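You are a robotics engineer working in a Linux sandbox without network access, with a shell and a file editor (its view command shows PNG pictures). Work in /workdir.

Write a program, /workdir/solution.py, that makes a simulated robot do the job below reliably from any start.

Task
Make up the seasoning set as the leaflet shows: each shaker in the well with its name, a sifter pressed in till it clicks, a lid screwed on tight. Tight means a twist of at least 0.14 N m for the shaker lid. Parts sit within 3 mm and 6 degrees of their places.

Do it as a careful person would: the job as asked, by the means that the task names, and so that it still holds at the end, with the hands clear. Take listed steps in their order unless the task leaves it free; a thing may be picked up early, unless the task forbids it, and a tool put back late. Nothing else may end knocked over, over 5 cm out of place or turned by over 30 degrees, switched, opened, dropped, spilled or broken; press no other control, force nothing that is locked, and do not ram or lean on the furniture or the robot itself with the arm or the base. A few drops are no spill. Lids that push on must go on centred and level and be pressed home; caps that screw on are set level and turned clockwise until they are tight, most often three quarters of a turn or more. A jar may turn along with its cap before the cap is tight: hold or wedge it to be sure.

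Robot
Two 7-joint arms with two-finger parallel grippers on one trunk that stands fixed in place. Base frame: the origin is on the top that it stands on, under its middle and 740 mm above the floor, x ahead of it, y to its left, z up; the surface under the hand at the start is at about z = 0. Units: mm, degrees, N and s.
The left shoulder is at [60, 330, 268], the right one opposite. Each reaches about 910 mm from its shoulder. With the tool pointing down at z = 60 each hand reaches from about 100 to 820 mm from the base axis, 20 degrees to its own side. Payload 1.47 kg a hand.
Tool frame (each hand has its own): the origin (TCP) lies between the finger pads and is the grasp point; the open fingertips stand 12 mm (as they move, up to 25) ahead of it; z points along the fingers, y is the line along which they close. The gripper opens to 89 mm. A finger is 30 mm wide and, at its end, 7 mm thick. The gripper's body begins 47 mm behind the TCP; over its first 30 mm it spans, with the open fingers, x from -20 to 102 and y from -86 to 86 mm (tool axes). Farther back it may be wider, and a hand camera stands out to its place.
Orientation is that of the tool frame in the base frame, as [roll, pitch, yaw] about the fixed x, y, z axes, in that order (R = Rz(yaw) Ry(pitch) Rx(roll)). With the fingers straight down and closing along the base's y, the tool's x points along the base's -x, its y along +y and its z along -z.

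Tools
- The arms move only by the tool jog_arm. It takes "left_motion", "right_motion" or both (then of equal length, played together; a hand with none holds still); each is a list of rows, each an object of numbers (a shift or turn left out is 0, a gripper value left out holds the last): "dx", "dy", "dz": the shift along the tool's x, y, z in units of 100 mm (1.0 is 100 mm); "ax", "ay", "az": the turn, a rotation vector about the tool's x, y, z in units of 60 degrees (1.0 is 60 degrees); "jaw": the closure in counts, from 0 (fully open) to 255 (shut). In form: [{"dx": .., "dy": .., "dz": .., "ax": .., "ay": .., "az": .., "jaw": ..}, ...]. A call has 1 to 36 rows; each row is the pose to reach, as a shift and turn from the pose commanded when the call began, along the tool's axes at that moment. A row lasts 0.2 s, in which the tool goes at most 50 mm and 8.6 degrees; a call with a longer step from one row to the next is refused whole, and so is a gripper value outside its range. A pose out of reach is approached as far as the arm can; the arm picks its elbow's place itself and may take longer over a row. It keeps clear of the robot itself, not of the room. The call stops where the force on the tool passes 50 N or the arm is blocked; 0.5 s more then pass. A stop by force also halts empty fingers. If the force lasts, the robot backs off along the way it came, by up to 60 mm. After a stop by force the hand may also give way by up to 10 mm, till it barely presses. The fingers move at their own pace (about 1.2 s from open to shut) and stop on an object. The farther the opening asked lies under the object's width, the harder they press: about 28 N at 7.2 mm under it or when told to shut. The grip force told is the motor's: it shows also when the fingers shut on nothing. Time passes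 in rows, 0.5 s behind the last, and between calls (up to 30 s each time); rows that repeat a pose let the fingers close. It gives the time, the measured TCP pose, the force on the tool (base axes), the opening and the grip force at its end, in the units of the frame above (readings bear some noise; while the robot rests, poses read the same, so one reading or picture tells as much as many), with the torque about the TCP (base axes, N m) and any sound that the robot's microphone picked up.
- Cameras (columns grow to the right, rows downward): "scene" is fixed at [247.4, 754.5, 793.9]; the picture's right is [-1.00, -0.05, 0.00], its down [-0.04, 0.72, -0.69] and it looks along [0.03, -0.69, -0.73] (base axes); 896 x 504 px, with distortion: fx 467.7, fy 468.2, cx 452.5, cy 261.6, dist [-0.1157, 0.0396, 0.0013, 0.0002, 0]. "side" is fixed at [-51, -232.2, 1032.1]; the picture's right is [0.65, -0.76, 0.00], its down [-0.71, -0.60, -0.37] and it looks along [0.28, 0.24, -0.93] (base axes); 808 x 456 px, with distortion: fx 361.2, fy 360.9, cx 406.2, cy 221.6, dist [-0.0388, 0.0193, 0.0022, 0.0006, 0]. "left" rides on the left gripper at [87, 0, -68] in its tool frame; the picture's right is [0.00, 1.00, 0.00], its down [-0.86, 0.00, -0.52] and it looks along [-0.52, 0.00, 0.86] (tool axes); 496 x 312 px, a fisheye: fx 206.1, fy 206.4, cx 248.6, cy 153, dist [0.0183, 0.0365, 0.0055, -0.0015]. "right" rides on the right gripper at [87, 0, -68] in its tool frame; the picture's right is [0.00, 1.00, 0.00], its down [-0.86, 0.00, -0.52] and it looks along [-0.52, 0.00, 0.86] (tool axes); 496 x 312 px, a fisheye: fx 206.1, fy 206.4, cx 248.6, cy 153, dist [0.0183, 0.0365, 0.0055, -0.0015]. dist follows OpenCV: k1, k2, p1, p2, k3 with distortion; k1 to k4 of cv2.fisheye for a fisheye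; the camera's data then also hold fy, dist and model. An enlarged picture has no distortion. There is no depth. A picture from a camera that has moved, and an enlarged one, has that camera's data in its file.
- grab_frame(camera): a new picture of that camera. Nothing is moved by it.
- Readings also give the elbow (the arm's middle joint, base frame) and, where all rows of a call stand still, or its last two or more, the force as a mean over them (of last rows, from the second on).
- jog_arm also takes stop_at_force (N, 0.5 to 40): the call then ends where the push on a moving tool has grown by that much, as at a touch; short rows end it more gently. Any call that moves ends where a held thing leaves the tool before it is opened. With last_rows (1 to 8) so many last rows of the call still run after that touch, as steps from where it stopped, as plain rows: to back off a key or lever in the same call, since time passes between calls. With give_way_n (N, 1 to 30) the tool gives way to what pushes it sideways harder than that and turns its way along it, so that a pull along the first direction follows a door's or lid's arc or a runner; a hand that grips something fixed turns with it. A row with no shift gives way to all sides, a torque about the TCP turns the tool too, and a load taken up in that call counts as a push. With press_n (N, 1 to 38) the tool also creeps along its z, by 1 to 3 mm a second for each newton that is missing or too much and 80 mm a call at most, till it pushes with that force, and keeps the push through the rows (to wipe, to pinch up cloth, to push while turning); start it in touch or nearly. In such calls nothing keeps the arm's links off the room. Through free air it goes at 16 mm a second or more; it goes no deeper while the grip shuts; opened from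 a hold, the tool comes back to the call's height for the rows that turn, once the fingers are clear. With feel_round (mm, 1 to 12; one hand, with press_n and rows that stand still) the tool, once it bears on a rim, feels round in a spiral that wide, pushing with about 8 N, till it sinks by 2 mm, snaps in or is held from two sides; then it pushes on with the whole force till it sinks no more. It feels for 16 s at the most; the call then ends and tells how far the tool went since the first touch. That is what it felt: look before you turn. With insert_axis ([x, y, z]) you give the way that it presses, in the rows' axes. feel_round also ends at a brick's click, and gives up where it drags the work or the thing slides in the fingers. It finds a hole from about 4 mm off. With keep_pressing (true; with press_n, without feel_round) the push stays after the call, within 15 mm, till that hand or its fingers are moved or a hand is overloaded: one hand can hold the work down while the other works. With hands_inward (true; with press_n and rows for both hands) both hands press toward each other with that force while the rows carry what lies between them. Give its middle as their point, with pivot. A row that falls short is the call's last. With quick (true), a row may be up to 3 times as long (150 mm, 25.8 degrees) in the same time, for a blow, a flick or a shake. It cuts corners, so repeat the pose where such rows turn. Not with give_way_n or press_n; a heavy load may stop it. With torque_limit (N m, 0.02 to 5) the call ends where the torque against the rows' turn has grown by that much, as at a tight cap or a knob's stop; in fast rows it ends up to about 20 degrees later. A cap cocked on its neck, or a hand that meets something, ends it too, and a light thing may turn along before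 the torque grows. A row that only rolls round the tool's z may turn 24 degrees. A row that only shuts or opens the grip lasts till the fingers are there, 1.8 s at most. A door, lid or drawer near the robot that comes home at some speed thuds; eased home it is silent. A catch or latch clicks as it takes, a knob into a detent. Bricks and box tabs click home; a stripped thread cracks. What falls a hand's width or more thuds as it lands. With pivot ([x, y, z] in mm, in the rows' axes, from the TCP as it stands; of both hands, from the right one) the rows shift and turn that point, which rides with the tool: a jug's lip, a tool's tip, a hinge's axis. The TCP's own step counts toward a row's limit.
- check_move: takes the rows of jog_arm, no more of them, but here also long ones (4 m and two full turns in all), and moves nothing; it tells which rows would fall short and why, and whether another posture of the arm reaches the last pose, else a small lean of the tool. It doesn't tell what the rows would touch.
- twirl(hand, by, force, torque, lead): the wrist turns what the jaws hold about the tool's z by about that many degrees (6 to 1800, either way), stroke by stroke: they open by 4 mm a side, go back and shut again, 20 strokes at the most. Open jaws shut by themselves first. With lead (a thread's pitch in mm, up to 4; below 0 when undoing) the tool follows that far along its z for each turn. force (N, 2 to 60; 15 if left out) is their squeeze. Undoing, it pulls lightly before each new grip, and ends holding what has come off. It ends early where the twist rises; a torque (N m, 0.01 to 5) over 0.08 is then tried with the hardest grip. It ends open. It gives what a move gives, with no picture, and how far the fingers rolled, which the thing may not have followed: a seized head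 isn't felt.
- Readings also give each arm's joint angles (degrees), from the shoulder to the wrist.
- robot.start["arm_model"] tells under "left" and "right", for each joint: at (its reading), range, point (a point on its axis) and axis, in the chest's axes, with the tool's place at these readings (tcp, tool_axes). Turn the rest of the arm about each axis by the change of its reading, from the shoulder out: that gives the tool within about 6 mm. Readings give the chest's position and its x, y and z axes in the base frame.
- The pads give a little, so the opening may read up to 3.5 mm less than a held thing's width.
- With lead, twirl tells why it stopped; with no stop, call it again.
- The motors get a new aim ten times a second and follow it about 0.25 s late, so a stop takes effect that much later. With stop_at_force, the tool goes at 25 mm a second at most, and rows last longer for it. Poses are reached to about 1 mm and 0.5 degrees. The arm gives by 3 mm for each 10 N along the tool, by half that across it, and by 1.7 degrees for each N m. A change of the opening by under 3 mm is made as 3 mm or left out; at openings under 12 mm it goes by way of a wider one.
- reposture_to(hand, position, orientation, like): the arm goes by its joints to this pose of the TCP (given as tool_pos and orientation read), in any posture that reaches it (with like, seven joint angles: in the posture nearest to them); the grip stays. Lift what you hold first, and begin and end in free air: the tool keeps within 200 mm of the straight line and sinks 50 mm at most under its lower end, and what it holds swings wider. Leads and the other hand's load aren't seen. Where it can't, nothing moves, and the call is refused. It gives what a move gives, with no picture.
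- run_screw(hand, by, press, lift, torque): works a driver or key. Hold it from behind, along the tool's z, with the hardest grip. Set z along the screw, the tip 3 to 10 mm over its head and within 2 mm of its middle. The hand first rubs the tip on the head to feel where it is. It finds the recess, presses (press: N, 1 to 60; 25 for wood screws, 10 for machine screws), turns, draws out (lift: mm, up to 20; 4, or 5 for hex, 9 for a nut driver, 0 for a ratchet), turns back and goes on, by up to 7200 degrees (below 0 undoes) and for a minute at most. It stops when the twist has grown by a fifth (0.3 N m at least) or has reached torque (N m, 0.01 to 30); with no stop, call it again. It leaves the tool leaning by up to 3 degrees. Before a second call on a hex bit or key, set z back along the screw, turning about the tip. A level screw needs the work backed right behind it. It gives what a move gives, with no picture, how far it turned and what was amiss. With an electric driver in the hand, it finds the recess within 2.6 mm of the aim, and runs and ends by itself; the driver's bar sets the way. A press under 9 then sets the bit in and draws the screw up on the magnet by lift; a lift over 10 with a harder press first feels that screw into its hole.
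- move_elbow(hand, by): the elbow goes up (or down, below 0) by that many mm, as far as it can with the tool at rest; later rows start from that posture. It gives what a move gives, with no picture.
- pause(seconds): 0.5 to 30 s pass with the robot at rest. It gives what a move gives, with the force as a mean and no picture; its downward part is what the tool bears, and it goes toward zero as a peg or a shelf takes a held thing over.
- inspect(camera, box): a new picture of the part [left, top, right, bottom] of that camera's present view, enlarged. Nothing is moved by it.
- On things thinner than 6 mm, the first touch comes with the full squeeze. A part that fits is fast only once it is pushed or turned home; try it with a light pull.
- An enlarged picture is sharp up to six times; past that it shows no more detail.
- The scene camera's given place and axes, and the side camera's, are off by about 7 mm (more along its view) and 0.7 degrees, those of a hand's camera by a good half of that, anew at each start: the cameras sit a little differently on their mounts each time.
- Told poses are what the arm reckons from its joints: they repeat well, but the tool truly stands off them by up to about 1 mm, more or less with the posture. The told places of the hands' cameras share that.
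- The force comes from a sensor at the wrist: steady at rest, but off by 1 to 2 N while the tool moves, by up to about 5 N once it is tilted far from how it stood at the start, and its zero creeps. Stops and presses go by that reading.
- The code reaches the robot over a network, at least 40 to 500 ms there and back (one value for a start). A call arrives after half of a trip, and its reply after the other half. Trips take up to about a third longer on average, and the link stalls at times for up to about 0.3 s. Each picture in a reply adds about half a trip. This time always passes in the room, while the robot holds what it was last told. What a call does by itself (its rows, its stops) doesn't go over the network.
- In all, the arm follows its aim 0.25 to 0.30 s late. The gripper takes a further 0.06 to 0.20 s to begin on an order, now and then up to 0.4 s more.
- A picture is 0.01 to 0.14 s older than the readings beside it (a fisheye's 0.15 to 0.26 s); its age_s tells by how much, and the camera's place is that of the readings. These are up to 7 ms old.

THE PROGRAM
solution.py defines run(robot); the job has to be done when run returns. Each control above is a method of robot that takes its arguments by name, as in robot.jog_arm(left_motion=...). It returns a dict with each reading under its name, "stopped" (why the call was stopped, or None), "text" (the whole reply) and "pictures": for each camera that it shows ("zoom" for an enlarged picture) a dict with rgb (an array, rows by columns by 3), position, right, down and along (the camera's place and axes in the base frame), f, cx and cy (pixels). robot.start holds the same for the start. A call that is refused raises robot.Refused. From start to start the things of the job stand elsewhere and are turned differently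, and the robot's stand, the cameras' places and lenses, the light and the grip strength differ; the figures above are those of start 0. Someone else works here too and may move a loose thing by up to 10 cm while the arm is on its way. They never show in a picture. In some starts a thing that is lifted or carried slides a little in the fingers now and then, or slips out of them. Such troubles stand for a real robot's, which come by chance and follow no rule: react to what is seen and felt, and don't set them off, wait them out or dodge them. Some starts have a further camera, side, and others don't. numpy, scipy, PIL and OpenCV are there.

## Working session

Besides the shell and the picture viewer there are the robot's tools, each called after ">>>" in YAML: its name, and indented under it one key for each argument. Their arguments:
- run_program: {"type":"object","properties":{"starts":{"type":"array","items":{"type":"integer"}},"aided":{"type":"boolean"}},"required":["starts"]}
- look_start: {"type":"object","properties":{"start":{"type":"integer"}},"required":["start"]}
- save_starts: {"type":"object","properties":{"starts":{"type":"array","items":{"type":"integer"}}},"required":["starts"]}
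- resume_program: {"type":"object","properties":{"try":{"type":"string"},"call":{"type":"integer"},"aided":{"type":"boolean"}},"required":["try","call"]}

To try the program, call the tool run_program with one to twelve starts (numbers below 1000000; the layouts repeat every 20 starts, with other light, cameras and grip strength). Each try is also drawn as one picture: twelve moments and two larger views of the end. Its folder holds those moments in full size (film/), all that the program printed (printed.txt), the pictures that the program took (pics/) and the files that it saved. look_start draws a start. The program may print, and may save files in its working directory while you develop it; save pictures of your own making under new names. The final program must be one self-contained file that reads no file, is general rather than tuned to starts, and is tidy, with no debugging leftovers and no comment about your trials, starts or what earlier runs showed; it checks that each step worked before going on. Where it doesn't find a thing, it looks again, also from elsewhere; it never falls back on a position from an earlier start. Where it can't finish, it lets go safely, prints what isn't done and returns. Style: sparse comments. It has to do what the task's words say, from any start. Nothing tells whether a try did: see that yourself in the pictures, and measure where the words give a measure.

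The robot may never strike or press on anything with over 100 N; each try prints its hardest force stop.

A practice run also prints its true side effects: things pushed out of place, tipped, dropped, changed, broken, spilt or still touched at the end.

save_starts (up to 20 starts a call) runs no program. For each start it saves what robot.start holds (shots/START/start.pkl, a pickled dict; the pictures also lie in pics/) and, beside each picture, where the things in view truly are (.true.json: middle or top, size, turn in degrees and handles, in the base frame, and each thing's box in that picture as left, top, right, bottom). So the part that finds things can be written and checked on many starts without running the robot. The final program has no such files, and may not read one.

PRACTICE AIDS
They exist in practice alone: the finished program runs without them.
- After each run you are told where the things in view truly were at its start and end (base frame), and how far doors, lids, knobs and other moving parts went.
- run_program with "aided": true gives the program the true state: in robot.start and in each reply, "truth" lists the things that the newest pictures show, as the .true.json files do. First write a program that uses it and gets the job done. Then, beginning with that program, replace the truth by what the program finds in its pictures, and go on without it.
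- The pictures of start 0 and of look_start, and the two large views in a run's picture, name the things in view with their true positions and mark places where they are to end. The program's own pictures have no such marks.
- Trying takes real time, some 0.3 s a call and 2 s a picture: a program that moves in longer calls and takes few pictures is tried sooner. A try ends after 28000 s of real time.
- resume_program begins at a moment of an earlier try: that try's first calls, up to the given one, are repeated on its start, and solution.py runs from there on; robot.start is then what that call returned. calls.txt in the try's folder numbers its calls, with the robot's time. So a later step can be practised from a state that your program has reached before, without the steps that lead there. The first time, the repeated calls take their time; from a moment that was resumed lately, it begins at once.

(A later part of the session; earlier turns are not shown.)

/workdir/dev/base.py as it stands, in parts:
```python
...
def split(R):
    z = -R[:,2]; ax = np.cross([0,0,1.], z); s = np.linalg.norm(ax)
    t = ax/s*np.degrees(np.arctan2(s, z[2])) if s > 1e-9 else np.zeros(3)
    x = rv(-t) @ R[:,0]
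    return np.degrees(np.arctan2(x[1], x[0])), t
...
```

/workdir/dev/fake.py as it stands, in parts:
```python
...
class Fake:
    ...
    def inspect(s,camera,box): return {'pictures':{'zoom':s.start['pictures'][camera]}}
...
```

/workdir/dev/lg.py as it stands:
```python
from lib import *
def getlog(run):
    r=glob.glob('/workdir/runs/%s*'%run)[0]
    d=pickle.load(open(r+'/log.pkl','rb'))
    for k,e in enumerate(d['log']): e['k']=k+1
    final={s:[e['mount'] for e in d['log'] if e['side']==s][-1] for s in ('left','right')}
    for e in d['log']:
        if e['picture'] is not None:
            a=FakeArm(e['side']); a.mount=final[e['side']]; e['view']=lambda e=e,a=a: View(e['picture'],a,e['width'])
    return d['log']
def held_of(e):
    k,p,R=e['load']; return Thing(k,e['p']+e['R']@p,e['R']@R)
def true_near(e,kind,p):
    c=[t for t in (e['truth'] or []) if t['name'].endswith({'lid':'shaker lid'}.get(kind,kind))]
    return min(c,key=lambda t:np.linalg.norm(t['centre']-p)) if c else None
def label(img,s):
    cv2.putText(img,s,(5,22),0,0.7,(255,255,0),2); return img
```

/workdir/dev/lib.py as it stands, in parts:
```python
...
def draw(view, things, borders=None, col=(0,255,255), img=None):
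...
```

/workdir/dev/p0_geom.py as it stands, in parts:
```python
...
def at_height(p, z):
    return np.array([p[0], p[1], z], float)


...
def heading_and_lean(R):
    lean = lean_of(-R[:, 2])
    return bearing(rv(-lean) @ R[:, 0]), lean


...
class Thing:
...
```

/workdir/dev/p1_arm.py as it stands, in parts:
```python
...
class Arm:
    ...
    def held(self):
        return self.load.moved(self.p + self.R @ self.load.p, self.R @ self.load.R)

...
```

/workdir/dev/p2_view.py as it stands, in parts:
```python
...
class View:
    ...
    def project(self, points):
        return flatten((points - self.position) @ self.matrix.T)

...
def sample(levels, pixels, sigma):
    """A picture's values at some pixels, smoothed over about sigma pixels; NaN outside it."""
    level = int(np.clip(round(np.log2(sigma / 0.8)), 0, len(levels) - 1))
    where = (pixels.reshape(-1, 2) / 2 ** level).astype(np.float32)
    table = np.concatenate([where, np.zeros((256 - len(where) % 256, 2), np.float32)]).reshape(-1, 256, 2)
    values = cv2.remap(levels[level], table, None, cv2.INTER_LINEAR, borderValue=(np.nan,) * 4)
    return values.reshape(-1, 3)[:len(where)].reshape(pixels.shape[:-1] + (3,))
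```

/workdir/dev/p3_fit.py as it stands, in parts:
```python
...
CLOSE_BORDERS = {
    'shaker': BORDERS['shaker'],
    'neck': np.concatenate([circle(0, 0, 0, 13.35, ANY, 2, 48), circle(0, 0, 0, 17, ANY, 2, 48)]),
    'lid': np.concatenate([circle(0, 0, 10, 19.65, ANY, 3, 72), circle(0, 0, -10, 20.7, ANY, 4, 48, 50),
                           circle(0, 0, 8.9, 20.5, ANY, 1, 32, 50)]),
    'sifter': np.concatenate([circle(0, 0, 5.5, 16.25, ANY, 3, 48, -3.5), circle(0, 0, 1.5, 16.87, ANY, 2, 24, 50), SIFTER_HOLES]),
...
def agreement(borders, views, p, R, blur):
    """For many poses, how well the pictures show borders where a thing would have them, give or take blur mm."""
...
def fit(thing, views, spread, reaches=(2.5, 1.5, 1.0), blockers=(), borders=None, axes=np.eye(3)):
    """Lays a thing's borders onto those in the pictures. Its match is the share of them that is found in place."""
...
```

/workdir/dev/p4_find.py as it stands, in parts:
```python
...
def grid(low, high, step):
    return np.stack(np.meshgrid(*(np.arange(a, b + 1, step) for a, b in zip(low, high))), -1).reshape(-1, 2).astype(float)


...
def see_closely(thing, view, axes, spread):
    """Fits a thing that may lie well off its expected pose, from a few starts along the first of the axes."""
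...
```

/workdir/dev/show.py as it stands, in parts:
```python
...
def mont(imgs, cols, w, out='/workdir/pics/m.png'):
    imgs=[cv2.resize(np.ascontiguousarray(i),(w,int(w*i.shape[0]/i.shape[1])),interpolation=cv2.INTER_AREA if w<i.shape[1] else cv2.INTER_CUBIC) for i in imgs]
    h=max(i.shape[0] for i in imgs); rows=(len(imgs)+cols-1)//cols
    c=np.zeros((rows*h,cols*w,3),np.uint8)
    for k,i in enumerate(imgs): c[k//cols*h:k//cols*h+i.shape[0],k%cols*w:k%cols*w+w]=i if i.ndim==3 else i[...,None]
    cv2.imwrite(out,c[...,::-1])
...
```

```bash
nproc; cd /workdir/dev; cat > calls.py <<'E'
from lg import *
import sys
L=getlog(sys.argv[1]); a,b=int(sys.argv[2]),int(sys.argv[3]); kind=sys.argv[4] if len(sys.argv)>4 else None
np.set_printoptions(precision=1)
for e in L[a-1:b]:
    t=true_near(e,kind,e['p']) if kind else None
    A=e['args']; m=A.get(e['side']+'_motion'); 
    d={k:v for k,v in A.items() if 'motion' not in k and k not in('hand','like','camera')}
    if m and 'jaw' in m[-1]: d['jaw']=round(m[-1]['jaw'])
    if 'position' in d: d={'to':np.round(d['position'])}
    h,l=heading_and_lean(e['R'])
    print(e['k'],'%.0f'%e['t'],e['side'][0],e['where'][-32:],e['p'],'h%.0f'%h,l[:2],'w',e['width'],'F',e['force'],d,(e['stopped'] or '')[:30],(t['centre'],t['tilt']) if t else '', re.findall('heard:.*',e['text']) or '')
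E
python3 calls.py 013_start3 472 499 sifter; python3 calls.py 013_start13 676 704 sifter
```

```text
2
472 592 r insert/gauge_seat/picture/zoom [370.7   0.1 136.7] h-174 [0.1 0.4] w 32.4 F [-0.5, 0.5, -0.1] {'box': [195, 52, 305, 157]}  ([372.0, 0.0, 111.0], 0) 
473 594 r insert/glide [321.1  -7.9 122.6] h-174 [ 0.  -0.1] w 32.4 F [-0.8, 0.7, -0.5] {}  ([322.0, -8.0, 97.0], 0) 
474 595 r insert/_fl/feel [321.5  -9.2 116.2] h-174 [ 0.  -0.1] w 32.4 F [-0.5, 0.8, -0.5] {'stop_at_force': 4}  ([323.0, -9.0, 91.0], 0) 
475 596 r insert/settle [321.7  -8.  116.5] h-174 [ 0.  -0.1] w 32.4 F [-0.7, 0.3, -0.1] {}  ([323.0, -8.0, 91.0], 0) 
476 597 r insert/settle [321.6  -7.9 117.7] h-174 [ 0.  -0.1] w 32.4 F [-0.8, 0.3, -0.1] {}  ([323.0, -8.0, 92.0], 0) 
477 598 r insert/settle [320.7  -9.  116.4] h-174 [-0.   0.4] w 32.4 F [-0.7, 0.5, 0.1] {}  ([322.0, -9.0, 91.0], 0) 
478 598 r insert/settle [321.7  -7.9 116.4] h-174 [-0. -0.] w 32.4 F [-0.3, 0.4, -0.4] {}  ([323.0, -8.0, 91.0], 0) 
479 599 r insert/settle [321.   -7.8 117.1] h-174 [ 0.  -0.1] w 32.4 F [-0.5, 0.4, 0.0] {}  ([322.0, -8.0, 92.0], 0) 
480 600 r insert/settle [321.   -8.8 116.9] h-174 [0.1 0.4] w 32.4 F [-0.4, 0.3, -0.5] {}  ([322.0, -9.0, 92.0], 0) 
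481 601 r insert/settle [321.1  -7.6 117. ] h-174 [ 0.  -0.1] w 32.4 F [-0.5, 0.8, 0.0] {}  ([322.0, -7.0, 92.0], 0) 
482 601 r insert/settle [322.1  -8.7 116.9] h-174 [ 0.  -0.1] w 32.4 F [-0.7, 0.7, -0.3] {}  ([323.0, -9.0, 92.0], 0) 
483 603 r insert/_fl/feel [321.4  -8.2 111.1] h-174 [ 0.  -0.1] w 32.4 F [-0.5, 0.7, -0.2] {'stop_at_force': 3.5} stopped in row 6 (right hand): ([323.0, -8.0, 86.0], 0) 
484 604 r insert/release/grip [321.4  -8.3 111. ] h-174 [ 0.  -0.1] w 43.7 F [-0.6, 0.7, -0.2] {'jaw': 131}  ([311.0, -8.0, 88.0], 180) 
485 605 r press_sifter/glide [322.5  -7.  126.2] h-174 [-0.   0.4] w 43.2 F [-0.4, 0.5, 0.0] {}  ([311.0, -8.0, 88.0], 180) 
486 607 r press_sifter/grip [322.5  -6.9 126.1] h-174 [-0.   0.4] w 0.0 F [-0.4, 0.6, 0.1] {'jaw': 255}  ([311.0, -8.0, 88.0], 180) 
487 608 r press_sifter/settle [322.3  -7.5 122.5] h-174 [-0.1 -0. ] w 0.0 F [-0.8, 0.4, -0.3] {}  ([311.0, -8.0, 88.0], 180) 
488 609 r press_sifter/settle [322.7  -7.5 121.1] h-174 [-0.1 -0.1] w 0.0 F [-0.5, 0.5, -0.1] {}  ([311.0, -8.0, 88.0], 180) 
489 609 r press_sifter/settle [323.1  -6.2 120.1] h-174 [-0.1 -0.1] w 0.0 F [-0.2, 0.6, -0.2] {}  ([311.0, -8.0, 88.0], 180) 
490 610 r press_sifter/settle [323.2  -7.4 120.3] h-174 [-0.1 -0.1] w 0.0 F [-0.5, 0.7, -0.1] {}  ([311.0, -8.0, 88.0], 180) 
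491 611 r press_sifter/settle [323.   -7.1 120.3] h-174 [0.5 0.3] w 0.0 F [-0.9, 0.6, -0.4] {}  ([311.0, -8.0, 88.0], 180) 
492 612 r press_sifter/settle [322.6  -6.7 120.2] h-174 [ 0.  -0.1] w 0.0 F [-0.6, 0.7, -0.1] {}  ([311.0, -8.0, 88.0], 180) 
493 612 r press_sifter/settle [322.7  -6.8 120.2] h-174 [ 0.  -0.1] w 0.0 F [-0.5, 0.5, -0.2] {}  ([311.0, -8.0, 88.0], 180) 
494 614 r press_sifter/_fl/feel [323.   -6.9 117. ] h-174 [-0.1 -0.1] w 0.0 F [-0.6, 0.6, -0.2] {'stop_at_force': 4} stopped in row 4 (right hand): ([311.0, -8.0, 87.0], 180) 
495 616 r press_sifter [323.6  -5.5 116.8] h-174 [0.2 0. ] w 0.0 F [-4.1, -3.7, 18.1] {'press_n': 18}  ([312.0, -7.0, 88.0], 179) 
496 617 r press_sifter [323.7  -4.7 116.8] h-174 [0.3 0.1] w 0.0 F [-6.6, -6.1, 26.8] {'press_n': 26}  ([312.0, -7.0, 88.0], 179) 
497 619 r press_sifter [324.   -4.7 116.7] h-174 [0.4 0.2] w 0.0 F [-8.5, -7.8, 33.1] {'press_n': 34}  ([312.0, -7.0, 88.0], 179) 
498 620 r press_sifter/glide [322.1  -9.4 126.4] h-174 [-0.3 -0.2] w 0.0 F [-0.5, 0.1, -0.1] {}  ([311.0, -9.0, 88.0], 180) 
499 621 r press_sifter/glide [322.1  -7.2 141.1] h-174 [-0.4 -0.1] w 0.0 F [-0.7, 0.6, -0.5] {}  ([311.0, -9.0, 88.0], 180) 
676 866 r insert/gauge_seat/picture/zoom [243.1 232.3 137.1] h42 [ 0.2 -0.4] w 33.7 F [-0.1, 0.2, -0.2] {'box': [177, 37, 315, 169]}  ([242.0, 232.0, 112.0], 1) 
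677 868 r insert/glide [279.7 268.9 122.8] h42 [0.3 0.1] w 33.7 F [-0.4, 0.2, 0.1] {}  ([278.0, 268.0, 97.0], 0) 
678 869 r insert/_fl/feel [279.8 267.6 116.3] h42 [0.3 0.1] w 33.7 F [-0.2, 0.0, -0.5] {'stop_at_force': 4}  ([278.0, 267.0, 91.0], 0) 
679 870 r insert/settle [279.8 267.6 116.4] h42 [0.3 0.1] w 33.7 F [-0.1, 0.1, -0.6] {}  ([278.0, 267.0, 91.0], 0) 
680 871 r insert/settle [279.1 269.1 116.3] h42 [0.3 0.1] w 33.7 F [0.2, -0.1, -0.4] {}  ([278.0, 268.0, 91.0], 0) 
681 871 r insert/settle [279.5 268.9 117.4] h41 [-0.  -0.3] w 33.7 F [-0.3, 0.3, -0.9] {}  ([278.0, 268.0, 92.0], 0) 
682 872 r insert/settle [279.  267.8 116.5] h42 [ 0.1 -0.4] w 33.7 F [-0.1, 0.0, -0.5] {}  ([278.0, 267.0, 91.0], 0) 
683 873 r insert/settle [280.8 268.3 116.4] h42 [0.3 0.1] w 33.7 F [-0.2, -0.1, -0.5] {}  ([279.0, 268.0, 91.0], 0) 
684 874 r insert/settle [279.6 269.  116.4] h42 [0.3 0.1] w 33.7 F [0.0, -0.2, -0.7] {}  ([278.0, 268.0, 91.0], 0) 
685 874 r insert/settle [278.6 268.2 116.4] h42 [ 0.5 -0.5] w 33.7 F [-0.5, 0.3, -0.8] {}  ([278.0, 268.0, 91.0], 1) 
686 875 r insert/settle [279.8 267.5 116.9] h42 [-0.  -0.3] w 33.7 F [-0.2, 0.4, -0.5] {}  ([279.0, 267.0, 92.0], 0) 
687 877 r insert/_fl/feel [279.2 268.4 110.9] h42 [-0.  -0.3] w 33.7 F [-0.5, -0.4, 0.2] {'stop_at_force': 3.5} stopped in row 6 (right hand): ([278.0, 268.0, 86.0], 1) 
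688 878 r insert/release/grip [279.2 268.5 110.8] h42 [-0.  -0.3] w 45.2 F [-0.3, 0.0, -0.4] {'jaw': 127}  ([287.0, 274.0, 88.0], 180) 
689 879 r press_sifter/glide [279.3 265.6 125.9] h42 [0.3 0.1] w 45.2 F [-0.1, 0.2, -0.9] {}  ([287.0, 274.0, 88.0], 180) 
690 880 r press_sifter/grip [279.5 265.5 125.8] h42 [0.3 0.1] w 0.0 F [0.1, 0.3, -0.8] {'jaw': 255}  ([287.0, 274.0, 88.0], 180) 
691 881 r press_sifter/settle [278.5 266.  121.6] h42 [0.3 0.1] w 0.0 F [0.1, -0.1, -0.7] {}  ([287.0, 274.0, 88.0], 180) 
692 882 r press_sifter/settle [278.7 266.3 121.1] h42 [-0.4 -0.1] w 0.0 F [-0.2, 0.2, -0.2] {}  ([287.0, 274.0, 88.0], 180) 
693 883 r press_sifter/settle [279.3 266.  120.1] h42 [0.3 0.1] w 0.0 F [0.0, 0.1, -0.5] {}  ([287.0, 274.0, 88.0], 180) 
694 884 r press_sifter/settle [279.2 265.8 120. ] h42 [0.3 0.1] w 0.0 F [0.0, 0.2, -0.5] {}  ([287.0, 274.0, 88.0], 180) 
695 884 r press_sifter/settle [278.6 266.6 118.9] h42 [-0.4 -0.1] w 0.0 F [-0.4, 0.3, -0.5] {}  ([287.0, 274.0, 88.0], 180) 
696 885 r press_sifter/settle [278.6 266.7 119. ] h42 [-0.4 -0.1] w 0.0 F [-0.4, 0.2, -0.5] {}  ([287.0, 274.0, 88.0], 180) 
697 886 r press_sifter/settle [278.8 265.5 119.8] h42 [0.3 0.1] w 0.0 F [-0.3, -0.3, -0.7] {}  ([287.0, 274.0, 88.0], 180) 
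698 887 r press_sifter/settle [278.9 265.7 119.8] h42 [0.3 0.1] w 0.0 F [-0.2, -0.2, -0.5] {}  ([287.0, 274.0, 88.0], 180) 
699 888 r press_sifter/_fl/feel [279.3 267.2 117.2] h42 [ 0.1 -0.4] w 0.0 F [-0.4, -0.1, -0.1] {'stop_at_force': 4} stopped in row 5 (right hand): ([286.0, 275.0, 87.0], 180) 
700 890 r press_sifter [279.5 269.1 117.5] h42 [ 0.7 -0.5] w 0.0 F [-2.6, -5.3, 18.0] {'press_n': 18}  ([287.0, 277.0, 88.0], 179) 
701 892 r press_sifter [280.1 270.6 117.3] h42 [ 0.9 -0.4] w 0.0 F [-3.1, -8.6, 26.6] {'press_n': 26}  ([287.0, 279.0, 88.0], 178) 
702 893 r press_sifter [280.4 272.4 117.7] h42 [ 1.2 -0.6] w 0.0 F [-3.8, -10.2, 34.2] {'press_n': 34}  ([288.0, 280.0, 88.0], 177) 
703 894 r press_sifter/glide [278.4 261.3 117.5] h42 [-0.7  0.3] w 0.0 F [0.6, 0.2, 3.1] {}  ([286.0, 271.0, 87.0], 180) 
704 895 r press_sifter/glide [277.8 265.4 138.6] h42 [-0.6  0.2] w 0.0 F [-0.1, -0.2, 0.1] {}  ([285.0, 270.0, 88.0], 180) 
```

```bash
cd /workdir/dev; cat > t1.py <<'E'
from lg import *
ims=[]
for run,ks in (('013_start3',(309,363,419,459,471)),('013_start13',(585,663,675,735,792))):
    L=getlog(run)
    for k in ks:
        e=L[k-1]; v=e['view']()
        ims.append(label(draw(v,[]),'%d %s w%.1f'%(k,e['side'],e['width'])))
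mont(ims,5,400)
E
python3 t1.py; python3 calls.py 013_start3 452 471 sifter
```

```text
452 570 r fetch/take/_fl/feel [ 365.9 -229.1   46.2] h42 [0.  0.1] w 53.1 F [-0.5, 0.5, 0.0] {'stop_at_force': 6}  ([366.0, -231.0, 16.0], 0) 
453 572 r fetch/take/_fl/feel [ 365.9 -229.    40.7] h42 [0.  0.1] w 53.1 F [-0.9, 0.4, 0.1] {'stop_at_force': 4}  ([366.0, -231.0, 16.0], 0) 
454 573 r fetch/take/grip [ 366.  -228.9   40.8] h42 [-0. -0.] w 32.4 F [-0.9, 0.3, -0.1] {'jaw': 255}  ([366.0, -230.0, 16.0], 0) 
455 574 r fetch/glide [ 365.5 -229.3   86. ] h42 [-0. -0.] w 32.4 F [-0.8, 0.6, -0.3] {}  ([365.0, -230.0, 61.0], 0) 
456 576 r insert/go/travel [ 319.3 -114.8  111.5] h17 [ 0.  -0.1] w 32.4 F [-0.7, 0.2, -0.1] {'to': array([ 319., -115.,  111.])}  ([318.0, -115.0, 86.0], 0) 
457 578 r insert/go/travel [272.1  -1.2 136.6] h-9 [-0.  0.] w 32.4 F [-0.4, 0.2, -0.9] {'to': array([273.,  -1., 137.])}  ([271.0, -1.0, 112.0], 0) 
458 579 r insert/go/travel/rest [272.8  -1.3 136.5] h-9 [0.  0.1] w 32.4 F [-0.6, 0.4, -0.5] {'seconds': 0.5}  ([272.0, -1.0, 112.0], 0) 
459 579 r insert/gauge_load/picture/zoom [272.8  -1.3 136.5] h-9 [0.  0.1] w 32.4 F [-0.6, 0.4, -0.5] {'box': [204, 151, 292, 238]}  ([272.0, -1.0, 112.0], 0) 
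460 579 r insert/gauge_seat/picture/zoom [272.8  -1.3 136.5] h-9 [0.  0.1] w 32.4 F [-0.6, 0.4, -0.5] {'box': [186, 46, 301, 157]}  ([272.0, -1.0, 112.0], 0) 
461 581 r _block/look_round/look/go/travel [282.3  89.  228.1] h48 [-0. -0.] w 32.4 F [-0.5, 0.2, -0.1] {'to': array([282.,  89., 228.])}  ([282.0, 88.0, 203.0], 0) 
462 583 r _block/look_round/look/go/travel [277.2 183.  318.5] h105 [0.1 0. ] w 32.4 F [-0.3, 0.6, 0.0] {'to': array([277., 183., 319.])}  ([278.0, 182.0, 293.0], 0) 
463 584 r k/look_round/look/go/travel/rest [277.  182.8 319.2] h105 [ 0.1 -0.1] w 32.4 F [-0.6, 0.6, 0.0] {'seconds': 0.5}  ([278.0, 182.0, 294.0], 0) 
464 584 r ock/look_round/look/picture/zoom [277.  182.8 319.2] h105 [ 0.1 -0.1] w 32.4 F [-0.6, 0.6, 0.0] {'box': [171, 9, 359, 235]}  ([278.0, 182.0, 294.0], 0) 
465 587 r _block/look_round/look/go/travel [218.3  79.9 319.3] h-165 [0.  0.2] w 32.4 F [-0.6, 0.7, -0.2] {'to': array([218.,  80., 319.])}  ([219.0, 80.0, 294.0], 0) 
466 588 r k/look_round/look/go/travel/rest [218.3  80.2 319.4] h-165 [0.1 0.1] w 32.4 F [-0.6, 0.5, -0.3] {'seconds': 0.5}  ([219.0, 81.0, 294.0], 0) 
467 588 r ock/look_round/look/picture/zoom [218.3  80.2 319.4] h-165 [0.1 0.1] w 32.4 F [-0.6, 0.5, -0.3] {'box': [125, 61, 383, 214]}  ([219.0, 81.0, 294.0], 0) 
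468 590 r insert/go/travel [297.5  47.9 227.3] h-170 [0.2 0.1] w 32.4 F [-0.5, 0.4, -0.2] {'to': array([298.,  48., 228.])}  ([299.0, 48.0, 202.0], 0) 
469 591 r insert/go/travel [370.7   0.  136.6] h-174 [0.1 0.3] w 32.4 F [-0.6, 0.5, 0.2] {'to': array([371.,   0., 137.])}  ([372.0, 0.0, 111.0], 0) 
470 592 r insert/go/travel/rest [370.7   0.1 136.7] h-174 [0.1 0.4] w 32.4 F [-0.5, 0.5, -0.1] {'seconds': 0.5}  ([372.0, 0.0, 112.0], 0) 
471 592 r insert/gauge_load/picture/zoom [370.7   0.1 136.7] h-174 [0.1 0.4] w 32.4 F [-0.5, 0.5, -0.1] {'box': [201, 152, 289, 239]}  ([372.0, 0.0, 112.0], 0) 
```

View /workdir/pics/m.png

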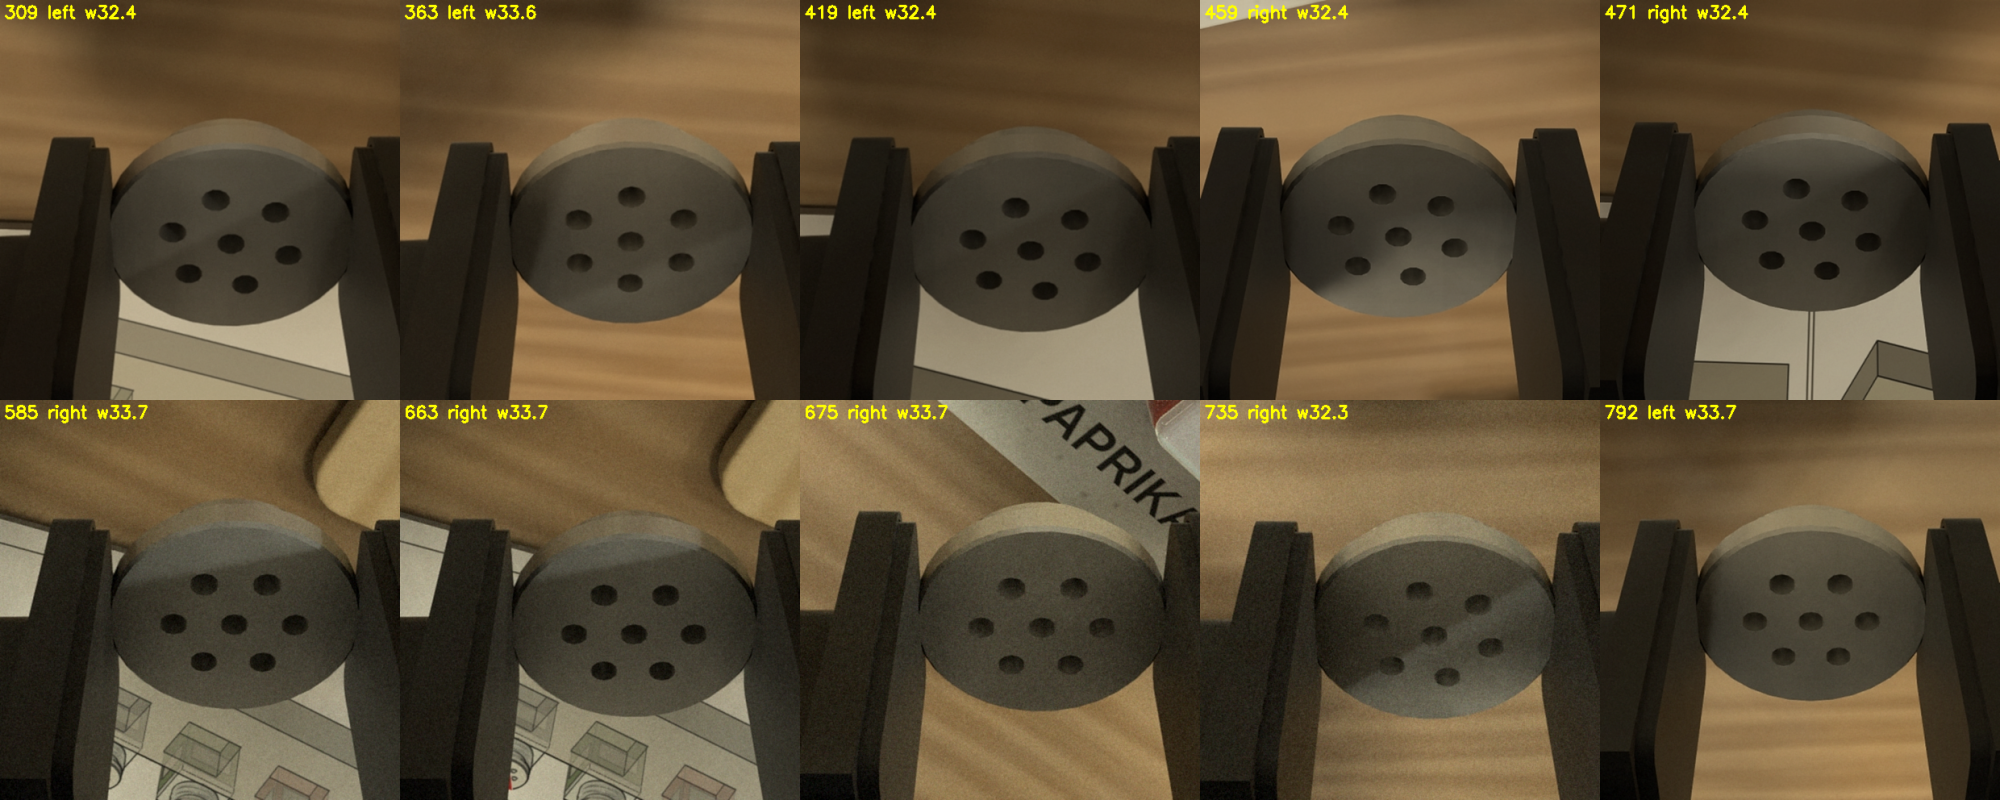

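```bash
cd /workdir; sed -n 480,486p runs/013_start3/calls.txt | cut -c1-200; cat > solution.py <<'E'
import numpy as np
def show(tag,r):
    p=np.array(r['right_tool_pos'])
    t=[t for t in r.get('truth',[]) if t['name']=='sifter']
    t=min(t,key=lambda t:np.linalg.norm(t['centre']-p)) if t else None
    print(tag,r['right_tool_pos'],'w',r['right_gripper_width'],'g',r['right_gripper_force'],'F',r['right_wrist_force'],'T',r['right_wrist_torque'],t and (t['centre'],t['tilt'],t['yaw']),[l for l in r['text'].split('\n') if 'heard' in l])
def run(robot):
    show('start',robot.start)
    r=robot.inspect(camera='right',box=[190,130,310,250]); show('pic',r)
    for w in (29,32,35,38,44):
        r=robot.jog_arm(right_motion=[{'jaw':255*(1-w/89)}]); show('w%d'%w,r)
        r=robot.inspect(camera='right',box=[190,130,310,250])
E
```

```text
480 599.9 s jog_arm
481 600.6 s jog_arm
482 601.4 s jog_arm
483 603.2 s jog_arm
484 604.4 s jog_arm
485 605.4 s jog_arm
486 607.0 s jog_arm
```

>>> resume_program:
  try: "013_start3"
  call: 483
  aided: true

```text
start 3: the program crashed; ended at 603 s after 1 calls; force stops 0; side effects: se sifter3 is still touched; picture: runs/014_start3/film.png
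truly, at the start (base frame, mm): seasoning block middle [300.0, 103.0, 15.0], turned -84.0 degrees; garlic shaker middle [366.0, 472.0, 46.0], turned -106.0 degrees; paprika shaker middle [274.0, 426.0, 46.0], turned -98.0 degrees; basil shaker middle [347.0, 311.0, 46.0], turned 79.0 degrees; pepper shaker middle [255.0, 356.0, 46.0], turned 1.0 degrees; sifter middle [255.0, -143.0, 16.0], turned 90.0 degrees; sifter middle [254.0, -215.0, 16.0], turned 90.0 degrees; sifter middle [345.0, -126.0, 16.0], turned 1.0 degrees; sifter middle [366.0, -231.0, 16.0], turned -3.0 degrees; shaker lid middle [193.0, -274.0, 10.0], turned -157.0 degrees; shaker lid middle [326.0, -287.0, 20.0], turned 90.0 degrees; shaker lid middle [401.0, -169.0, 20.0], turned -166.0 degrees; shaker lid middle [408.0, -309.0, 20.0], turned 178.0 degrees; lid board middle [326.0, -215.0, 5.0], turned -90.0 degrees; seasoning set leaflet middle [568.0, 84.0, 133.0], turned -87.0 degrees; basil plant middle [625.0, -511.0, 125.0], turned -90.0 degrees
truly, at the end (base frame, mm): seasoning block middle [300.0, 103.0, 15.0], turned -84.0 degrees; garlic shaker middle [301.0, 215.0, 46.0], turned -84.0 degrees; paprika shaker middle [309.0, 141.0, 46.0], turned 6.0 degrees; basil shaker middle [316.0, 66.0, 46.0], turned -84.0 degrees; pepper shaker middle [324.0, -8.0, 46.0], turned 95.0 degrees; sifter middle [316.0, 66.0, 81.0], turned 81.0 degrees; sifter middle [309.0, 141.0, 81.0], turned 64.0 degrees; sifter middle [301.0, 215.0, 81.0], turned -158.0 degrees; sifter middle [323.0, -8.0, 86.0], turned 141.0 degrees; shaker lid middle [193.0, -274.0, 10.0], turned -157.0 degrees; shaker lid middle [326.0, -287.0, 20.0], turned 90.0 degrees; shaker lid middle [401.0, -169.0, 20.0], turned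 -166.0 degrees; shaker lid middle [408.0, -309.0, 20.0], turned 178.0 degrees; lid board middle [326.0, -215.0, 5.0], turned -90.0 degrees; seasoning set leaflet middle [568.0, 84.0, 133.0], turned -87.0 degrees; shaker board middle [320.0, 380.0, 5.0], turned -90.0 degrees
start [321.3, -8.3, 111.1] w 32.4 g 28.5 F [-0.5, 0.7, -0.2] T [-0.12, -0.16, 0.01] ([323.0, -8.0, 86.0], 0, 141.0) []
Traceback (most recent call last):
  File "solution.py", line 9, in run
    r=robot.inspect(camera='right',box=[190,130,310,250]); show('pic',r)
                                                           ~~~~^^^^^^^^^
  File "solution.py", line 3, in show
    p=np.array(r['right_tool_pos'])
               ~^^^^^^^^^^^^^^^^^^
KeyError: 'right_tool_pos'
```

```bash
cd /workdir; sed -i "s/; show('pic',r)//" solution.py; cp solution.py dev/x_release.py
```

```text
(no output)
```

>>> resume_program:
  try: "013_start3"
  call: 483
  aided: true

```text
start 3: the program ran to its end; ended at 610 s after 11 calls; force stops 0; side effects: none; picture: runs/015_start3/film.png
truly, at the start (base frame, mm): seasoning block middle [300.0, 103.0, 15.0], turned -84.0 degrees; garlic shaker middle [366.0, 472.0, 46.0], turned -106.0 degrees; paprika shaker middle [274.0, 426.0, 46.0], turned -98.0 degrees; basil shaker middle [347.0, 311.0, 46.0], turned 79.0 degrees; pepper shaker middle [255.0, 356.0, 46.0], turned 1.0 degrees; sifter middle [255.0, -143.0, 16.0], turned 90.0 degrees; sifter middle [254.0, -215.0, 16.0], turned 90.0 degrees; sifter middle [345.0, -126.0, 16.0], turned 1.0 degrees; sifter middle [366.0, -231.0, 16.0], turned -3.0 degrees; shaker lid middle [193.0, -274.0, 10.0], turned -157.0 degrees; shaker lid middle [326.0, -287.0, 20.0], turned 90.0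 degrees; shaker lid middle [401.0, -169.0, 20.0], turned -166.0 degrees; shaker lid middle [408.0, -309.0, 20.0], turned 178.0 degrees; lid board middle [326.0, -215.0, 5.0], turned -90.0 degrees; seasoning set leaflet middle [568.0, 84.0, 133.0], turned -87.0 degrees; basil plant middle [625.0, -511.0, 125.0], turned -90.0 degrees
truly, at the end (base frame, mm): seasoning block middle [300.0, 103.0, 15.0], turned -84.0 degrees; garlic shaker middle [301.0, 215.0, 46.0], turned -84.0 degrees; paprika shaker middle [309.0, 141.0, 46.0], turned 6.0 degrees; basil shaker middle [316.0, 66.0, 46.0], turned -84.0 degrees; pepper shaker middle [324.0, -8.0, 46.0], turned 95.0 degrees; sifter middle [316.0, 66.0, 81.0], turned 81.0 degrees; sifter middle [309.0, 141.0, 81.0], turned 64.0 degrees; sifter middle [301.0, 215.0, 81.0], turned -158.0 degrees; sifter middle [268.0, -14.0, 36.0], turned 48.0 degrees; shaker lid middle [193.0, -274.0, 10.0], turned -157.0 degrees; shaker lid middle [326.0, -287.0, 20.0], turned 90.0 degrees; shaker lid middle [401.0, -169.0, 20.0], turned -166.0 degrees; shaker lid middle [408.0, -309.0, 20.0], turned 178.0 degrees; lid board middle [326.0, -215.0, 5.0], turned -90.0 degrees; seasoning set leaflet middle [568.0, 84.0, 133.0], turned -87.0 degrees; shaker board middle [320.0, 380.0, 5.0], turned -90.0 degrees
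start [321.3, -8.3, 111.1] w 32.4 g 28.5 F [-0.5, 0.7, -0.2] T [-0.12, -0.16, 0.01] ([323.0, -8.0, 86.0], 0, 141.0) []
w29 [321.6, -8.3, 111.1] w 32.4 g 17.9 F [-0.2, 0.6, -0.2] T [-0.09, -0.1, 0.01] ([323.0, -8.0, 86.0], 0, 141.0) []
w32 [321.4, -8.4, 110.9] w 31.5 g 0.0 F [-0.5, 0.6, -0.4] T [-0.09, -0.08, 0.01] ([316.0, 66.0, 81.0], 0, 81.0) []
w35 [321.4, -8.4, 110.9] w 34.7 g 0.1 F [-0.5, 0.4, -0.2] T [-0.06, -0.08, 0.01] ([316.0, 66.0, 81.0], 0, 81.0) []
w38 [321.4, -8.4, 110.8] w 37.5 g 0.1 F [-0.5, 0.5, -0.4] T [-0.08, -0.08, 0.01] ([316.0, 66.0, 81.0], 0, 81.0) []
w44 [321.5, -8.4, 111.6] w 43.7 g 0.1 F [-0.6, 0.5, -0.3] T [-0.09, -0.1, 0.01] ([316.0, 66.0, 81.0], 0, 81.0) []
```

```bash
cd /workdir; cat > dev/x_head.py <<'E'
import numpy as np
def show(tag,r):
    p=np.array(r['right_tool_pos'])
    t=[t for t in r.get('truth',[]) if t['name']=='sifter']
    t=min(t,key=lambda t:np.linalg.norm(t['centre']-p)) if t else None
    print(tag,r['right_tool_pos'],'w',r['right_gripper_width'],'g',r['right_gripper_force'],'F',r['right_wrist_force'],'T',r['right_wrist_torque'],t and (t['centre'],t['tilt'],t['yaw']),[l for l in r['text'].split('\n') if 'heard' in l],(r['stopped'] or '')[:40])
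def pic(robot): robot.inspect(camera='right',box=[190,130,310,250])
E
cat dev/x_head.py - > solution.py <<'E'
def run(robot):
    show('start',robot.start); pic(robot)
    for k in range(7):
        r=robot.jog_arm(right_motion=[{'dz':0.01}]*3); show('down',r)
        if r['right_wrist_force'][2]>9: break
    pic(robot)
    for w in (44,):
        r=robot.jog_arm(right_motion=[{'jaw':255*(1-w/89)}]); show('w%d'%w,r)
    pic(robot)
E
```

```text
(no output)
```

>>> resume_program:
  try: "013_start3"
  call: 483
  aided: true

```text
start 3: the program ran to its end; ended at 613 s after 11 calls; force stops 0; side effects: none; picture: runs/016_start3/film.png
truly, at the start (base frame, mm): seasoning block middle [300.0, 103.0, 15.0], turned -84.0 degrees; garlic shaker middle [366.0, 472.0, 46.0], turned -106.0 degrees; paprika shaker middle [274.0, 426.0, 46.0], turned -98.0 degrees; basil shaker middle [347.0, 311.0, 46.0], turned 79.0 degrees; pepper shaker middle [255.0, 356.0, 46.0], turned 1.0 degrees; sifter middle [255.0, -143.0, 16.0], turned 90.0 degrees; sifter middle [254.0, -215.0, 16.0], turned 90.0 degrees; sifter middle [345.0, -126.0, 16.0], turned 1.0 degrees; sifter middle [366.0, -231.0, 16.0], turned -3.0 degrees; shaker lid middle [193.0, -274.0, 10.0], turned -157.0 degrees; shaker lid middle [326.0, -287.0, 20.0], turned 90.0 degrees; shaker lid middle [401.0, -169.0, 20.0], turned -166.0 degrees; shaker lid middle [408.0, -309.0, 20.0], turned 178.0 degrees; lid board middle [326.0, -215.0, 5.0], turned -90.0 degrees; seasoning set leaflet middle [568.0, 84.0, 133.0], turned -87.0 degrees; basil plant middle [625.0, -511.0, 125.0], turned -90.0 degrees
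truly, at the end (base frame, mm): seasoning block middle [300.0, 103.0, 15.0], turned -84.0 degrees; garlic shaker middle [301.0, 215.0, 46.0], turned -84.0 degrees; paprika shaker middle [309.0, 141.0, 46.0], turned 6.0 degrees; basil shaker middle [316.0, 66.0, 46.0], turned -84.0 degrees; pepper shaker middle [323.0, -8.0, 46.0], turned 95.0 degrees; sifter middle [316.0, 66.0, 81.0], turned 81.0 degrees; sifter middle [309.0, 141.0, 81.0], turned 64.0 degrees; sifter middle [301.0, 215.0, 81.0], turned -158.0 degrees; sifter middle [323.0, -8.0, 82.0], turned 141.0 degrees; shaker lid middle [193.0, -274.0, 10.0], turned -157.0 degrees; shaker lid middle [326.0, -287.0, 20.0], turned 90.0 degrees; shaker lid middle [401.0, -169.0, 20.0], turned -166.0 degrees; shaker lid middle [408.0, -309.0, 20.0], turned 178.0 degrees; lid board middle [326.0, -215.0, 5.0], turned -90.0 degrees; seasoning set leaflet middle [568.0, 84.0, 133.0], turned -87.0 degrees; shaker board middle [320.0, 380.0, 5.0], turned -90.0 degrees
start [321.3, -8.3, 111.1] w 32.4 g 28.5 F [-0.5, 0.7, -0.2] T [-0.12, -0.16, 0.01] ([323.0, -8.0, 86.0], 0, 141.0) [] stopped in row 6 (right hand): the force
down [321.8, -8.3, 110.8] w 32.4 g 28.2 F [-0.1, 1.4, 2.1] T [-0.08, -0.08, 0.0] ([323.0, -8.0, 86.0], 0, 141.0) [] 
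down [321.2, -8.4, 110.8] w 32.4 g 28.0 F [-0.1, 0.4, 2.5] T [-0.03, -0.09, 0.0] ([322.0, -8.0, 86.0], 0, 141.0) [] 
down [320.9, -8.6, 108.4] w 32.4 g 28.2 F [-0.2, 0.5, -0.3] T [-0.07, -0.13, 0.01] ([322.0, -8.0, 83.0], 0, 141.0) [] 
down [321.2, -8.6, 107.7] w 32.4 g 27.8 F [-0.3, 0.6, 0.0] T [-0.09, -0.13, 0.01] ([322.0, -8.0, 82.0], 0, 141.0) [] 
down [321.5, -8.5, 107.2] w 32.4 g 28.0 F [0.3, 0.6, 1.4] T [-0.07, -0.16, 0.01] ([323.0, -8.0, 82.0], 0, 141.0) [] 
down [321.9, -8.1, 107.2] w 32.4 g 28.2 F [0.0, -0.2, 4.5] T [-0.17, -0.21, 0.01] ([323.0, -8.0, 82.0], 0, 141.0) [] 
down [321.9, -8.0, 107.2] w 32.4 g 27.9 F [-0.7, -0.1, 4.6] T [-0.12, -0.15, 0.01] ([323.0, -8.0, 82.0], 0, 141.0) [] 
w44 [321.8, -8.2, 107.3] w 43.7 g 0.2 F [-0.6, 0.6, -0.1] T [-0.1, -0.1, 0.01] ([323.0, -8.0, 82.0], 0, 141.0) []
```

```bash
cd /workdir/dev
cat > t1.py <<'E'
from lg import *
ims=[]; N=[]
for run in ('013_start3','013_start13'):
    L=getlog(run)
    for e in L:
        if 'gauge_seat/picture' in e['where'] and e['load'][0]=='sifter':
            v=e['view'](); held=held_of(e)
            aim=held.p+50*e['R'][:,0]
            t=true_near(e,'shaker',at_height(aim,46))
            mark=Thing('neck',at_height(aim,82))
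            s=see_closely(mark,v,e['R'],(2,2,0.5,0,0,0))
            print(e['k'],e['side'],t['name'],t['centre'],aim,s.p,'%.2f'%s.match)
            ims.append(label(draw(v,[s],CLOSE_BORDERS['neck'][::3]),'%d %s %.2f'%(e['k'],t['name'][:6],s.match)))
mont(ims,5,400)
E
python3 t1.py
```

```text
310 left garlic shaker [301.0, 215.0, 46.0] [299.31 214.17 112.08] [299.02 214.68  83.9 ] 0.58
364 left paprika shaker [308.0, 142.0, 46.0] [306.39 139.11 112.26] [308.63 141.29  83.66] 0.60
420 left basil shaker [316.0, 66.0, 46.0] [316.66  66.56 112.27] [314.51  65.56  83.75] 0.58
460 right pepper shaker [324.0, -8.0, 46.0] [321.1   -7.26 112.15] [322.99 -10.03  83.07] 0.33
472 right pepper shaker [324.0, -8.0, 46.0] [322.33  -3.8  112.41] [322.75  -7.04  83.7 ] 0.58
586 right garlic shaker [278.0, 267.0, 46.0] [277.56 265.79 112.58] [280.12 261.66  83.9 ] 0.33
601 right garlic shaker [278.0, 267.0, 46.0] [277.75 265.61 113.15] [279.28 261.73  83.67] 0.29
614 right garlic shaker [278.0, 267.0, 46.0] [278.39 265.28 112.29] [280.   261.62  83.72] 0.30
627 right garlic shaker [278.0, 267.0, 46.0] [278.78 266.42 112.57] [280.23 261.92  84.57] 0.29
664 right garlic shaker [278.0, 267.0, 46.0] [279.92 265.51 112.19] [280.04 261.68  84.52] 0.31
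676 right garlic shaker [278.0, 267.0, 46.0] [279.64 263.43 112.64] [278.82 266.14  83.32] 0.60
736 right paprika shaker [273.0, 191.0, 46.0] [273.45 190.6  111.78] [274.7  190.54  82.85] 0.65
793 left basil shaker [269.0, 117.0, 46.0] [271.16 115.46 112.22] [270.07 117.06  83.27] 0.62
874 left pepper shaker [264.0, 43.0, 46.0] [266.51  42.74 112.48] [264.32  42.93  82.33] 0.66
```

View /workdir/pics/m.png

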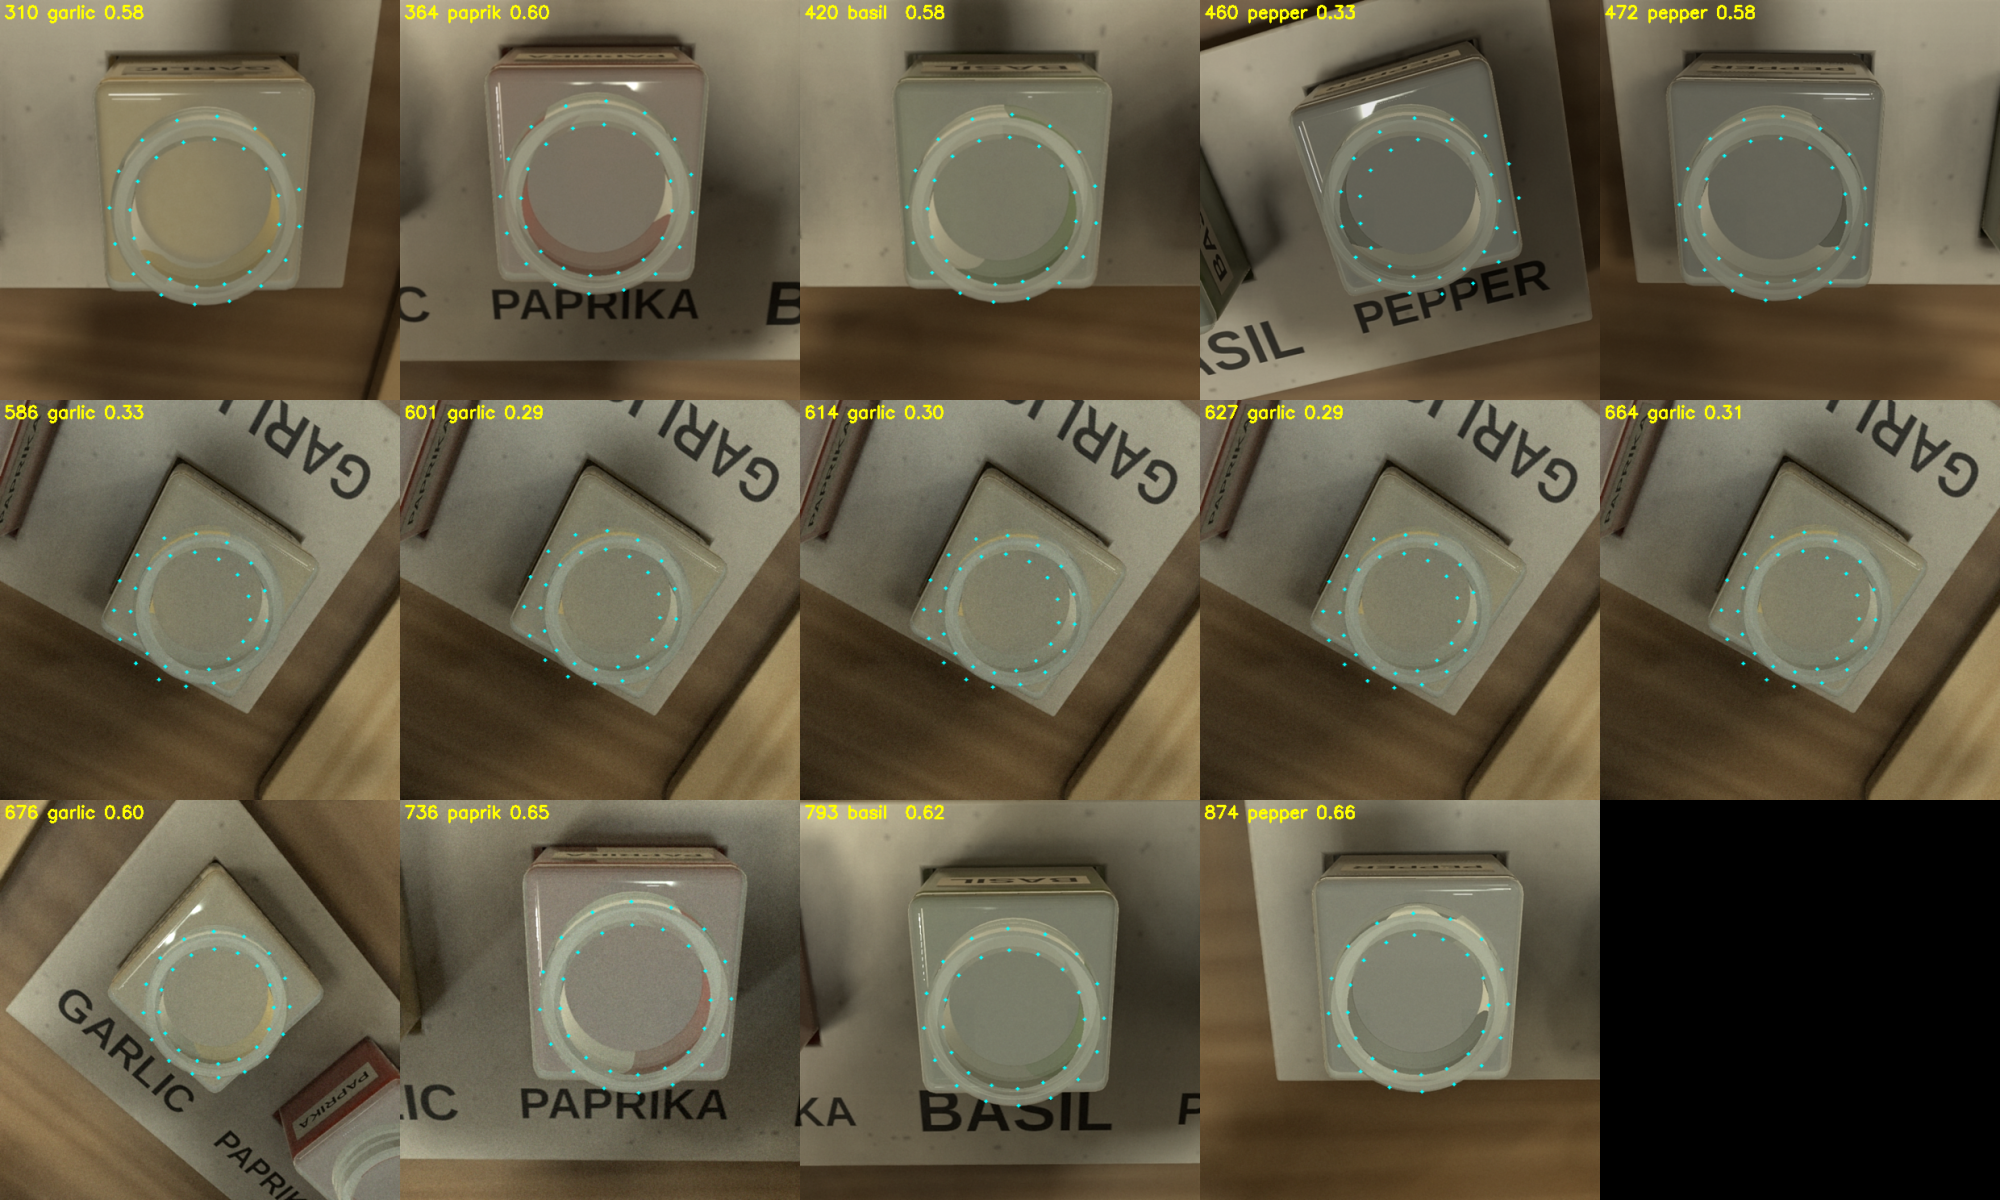

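```bash
cd /workdir/dev; cat > t1.py <<'E'
from lg import *
ims=[]
for run,ks in (('013_start3',(310,364,420,472)),('013_start13',(586,736,793,874))):
    L=getlog(run)
    for k in ks:
        e=L[k-1]
        v=e['view'](); held=held_of(e)
        aim=held.p+50*e['R'][:,0]
        P=np.c_[aim[:2]+grid((-8,-8),(7.1,7.1),0.4),]; P=np.c_[P,np.full(len(P),82.)]
        sc=agreement(CLOSE_BORDERS['neck'],[v],P,np.tile(np.eye(3),(len(P),1,1)),0.5)
        s=Thing('neck',P[sc.argmax()])
        s=fit(s,[v],(2,2,0,0,0,0),(0.6,0.5,0.4),borders=CLOSE_BORDERS['neck'])
        far=np.linalg.norm(P-s.p,axis=1)>1.5
        print(k,s.p,'%.2f'%s.match,'%.2f %.2f'%(sc.max(),sc[far].max()))
        a=np.radians(np.arange(0,360,0.4)+heading_and_lean(e['R'])[0]-90); r=np.arange(11,20,0.05)
        pts=s.p+np.stack([np.cos(a)[None]*r[:,None],np.sin(a)[None]*r[:,None],0*a[None]*r[:,None]],-1)
        im=sample(v.colours,v.project(pts),0.7); im=np.clip((im-np.median(im))*3+128,0,255).astype(np.uint8)
        for rr in (13,14,15,16,17,18): im[int(round((rr-11)/0.05)),::12]=(255,0,0) if rr in(13,17) else (0,0,255)
        ims.append(label(im.copy(),str(k)))
mont(ims,2,900)
E
python3 t1.py
```

```text
310 [299.88 214.81  82.  ] 0.64 0.25 0.12
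364 [307.95 141.17  82.  ] 0.66 0.28 0.17
420 [315.28  65.73  82.  ] 0.63 0.25 0.12
472 [323.5   -7.04  82.  ] 0.61 0.20 0.12
586 [278.6  265.51  82.  ] 0.56 0.18 0.11
736 [274.36 190.51  82.  ] 0.73 0.27 0.17
793 [269.49 117.08  82.  ] 0.71 0.24 0.17
874 [264.44  42.92  82.  ] 0.69 0.27 0.15
```

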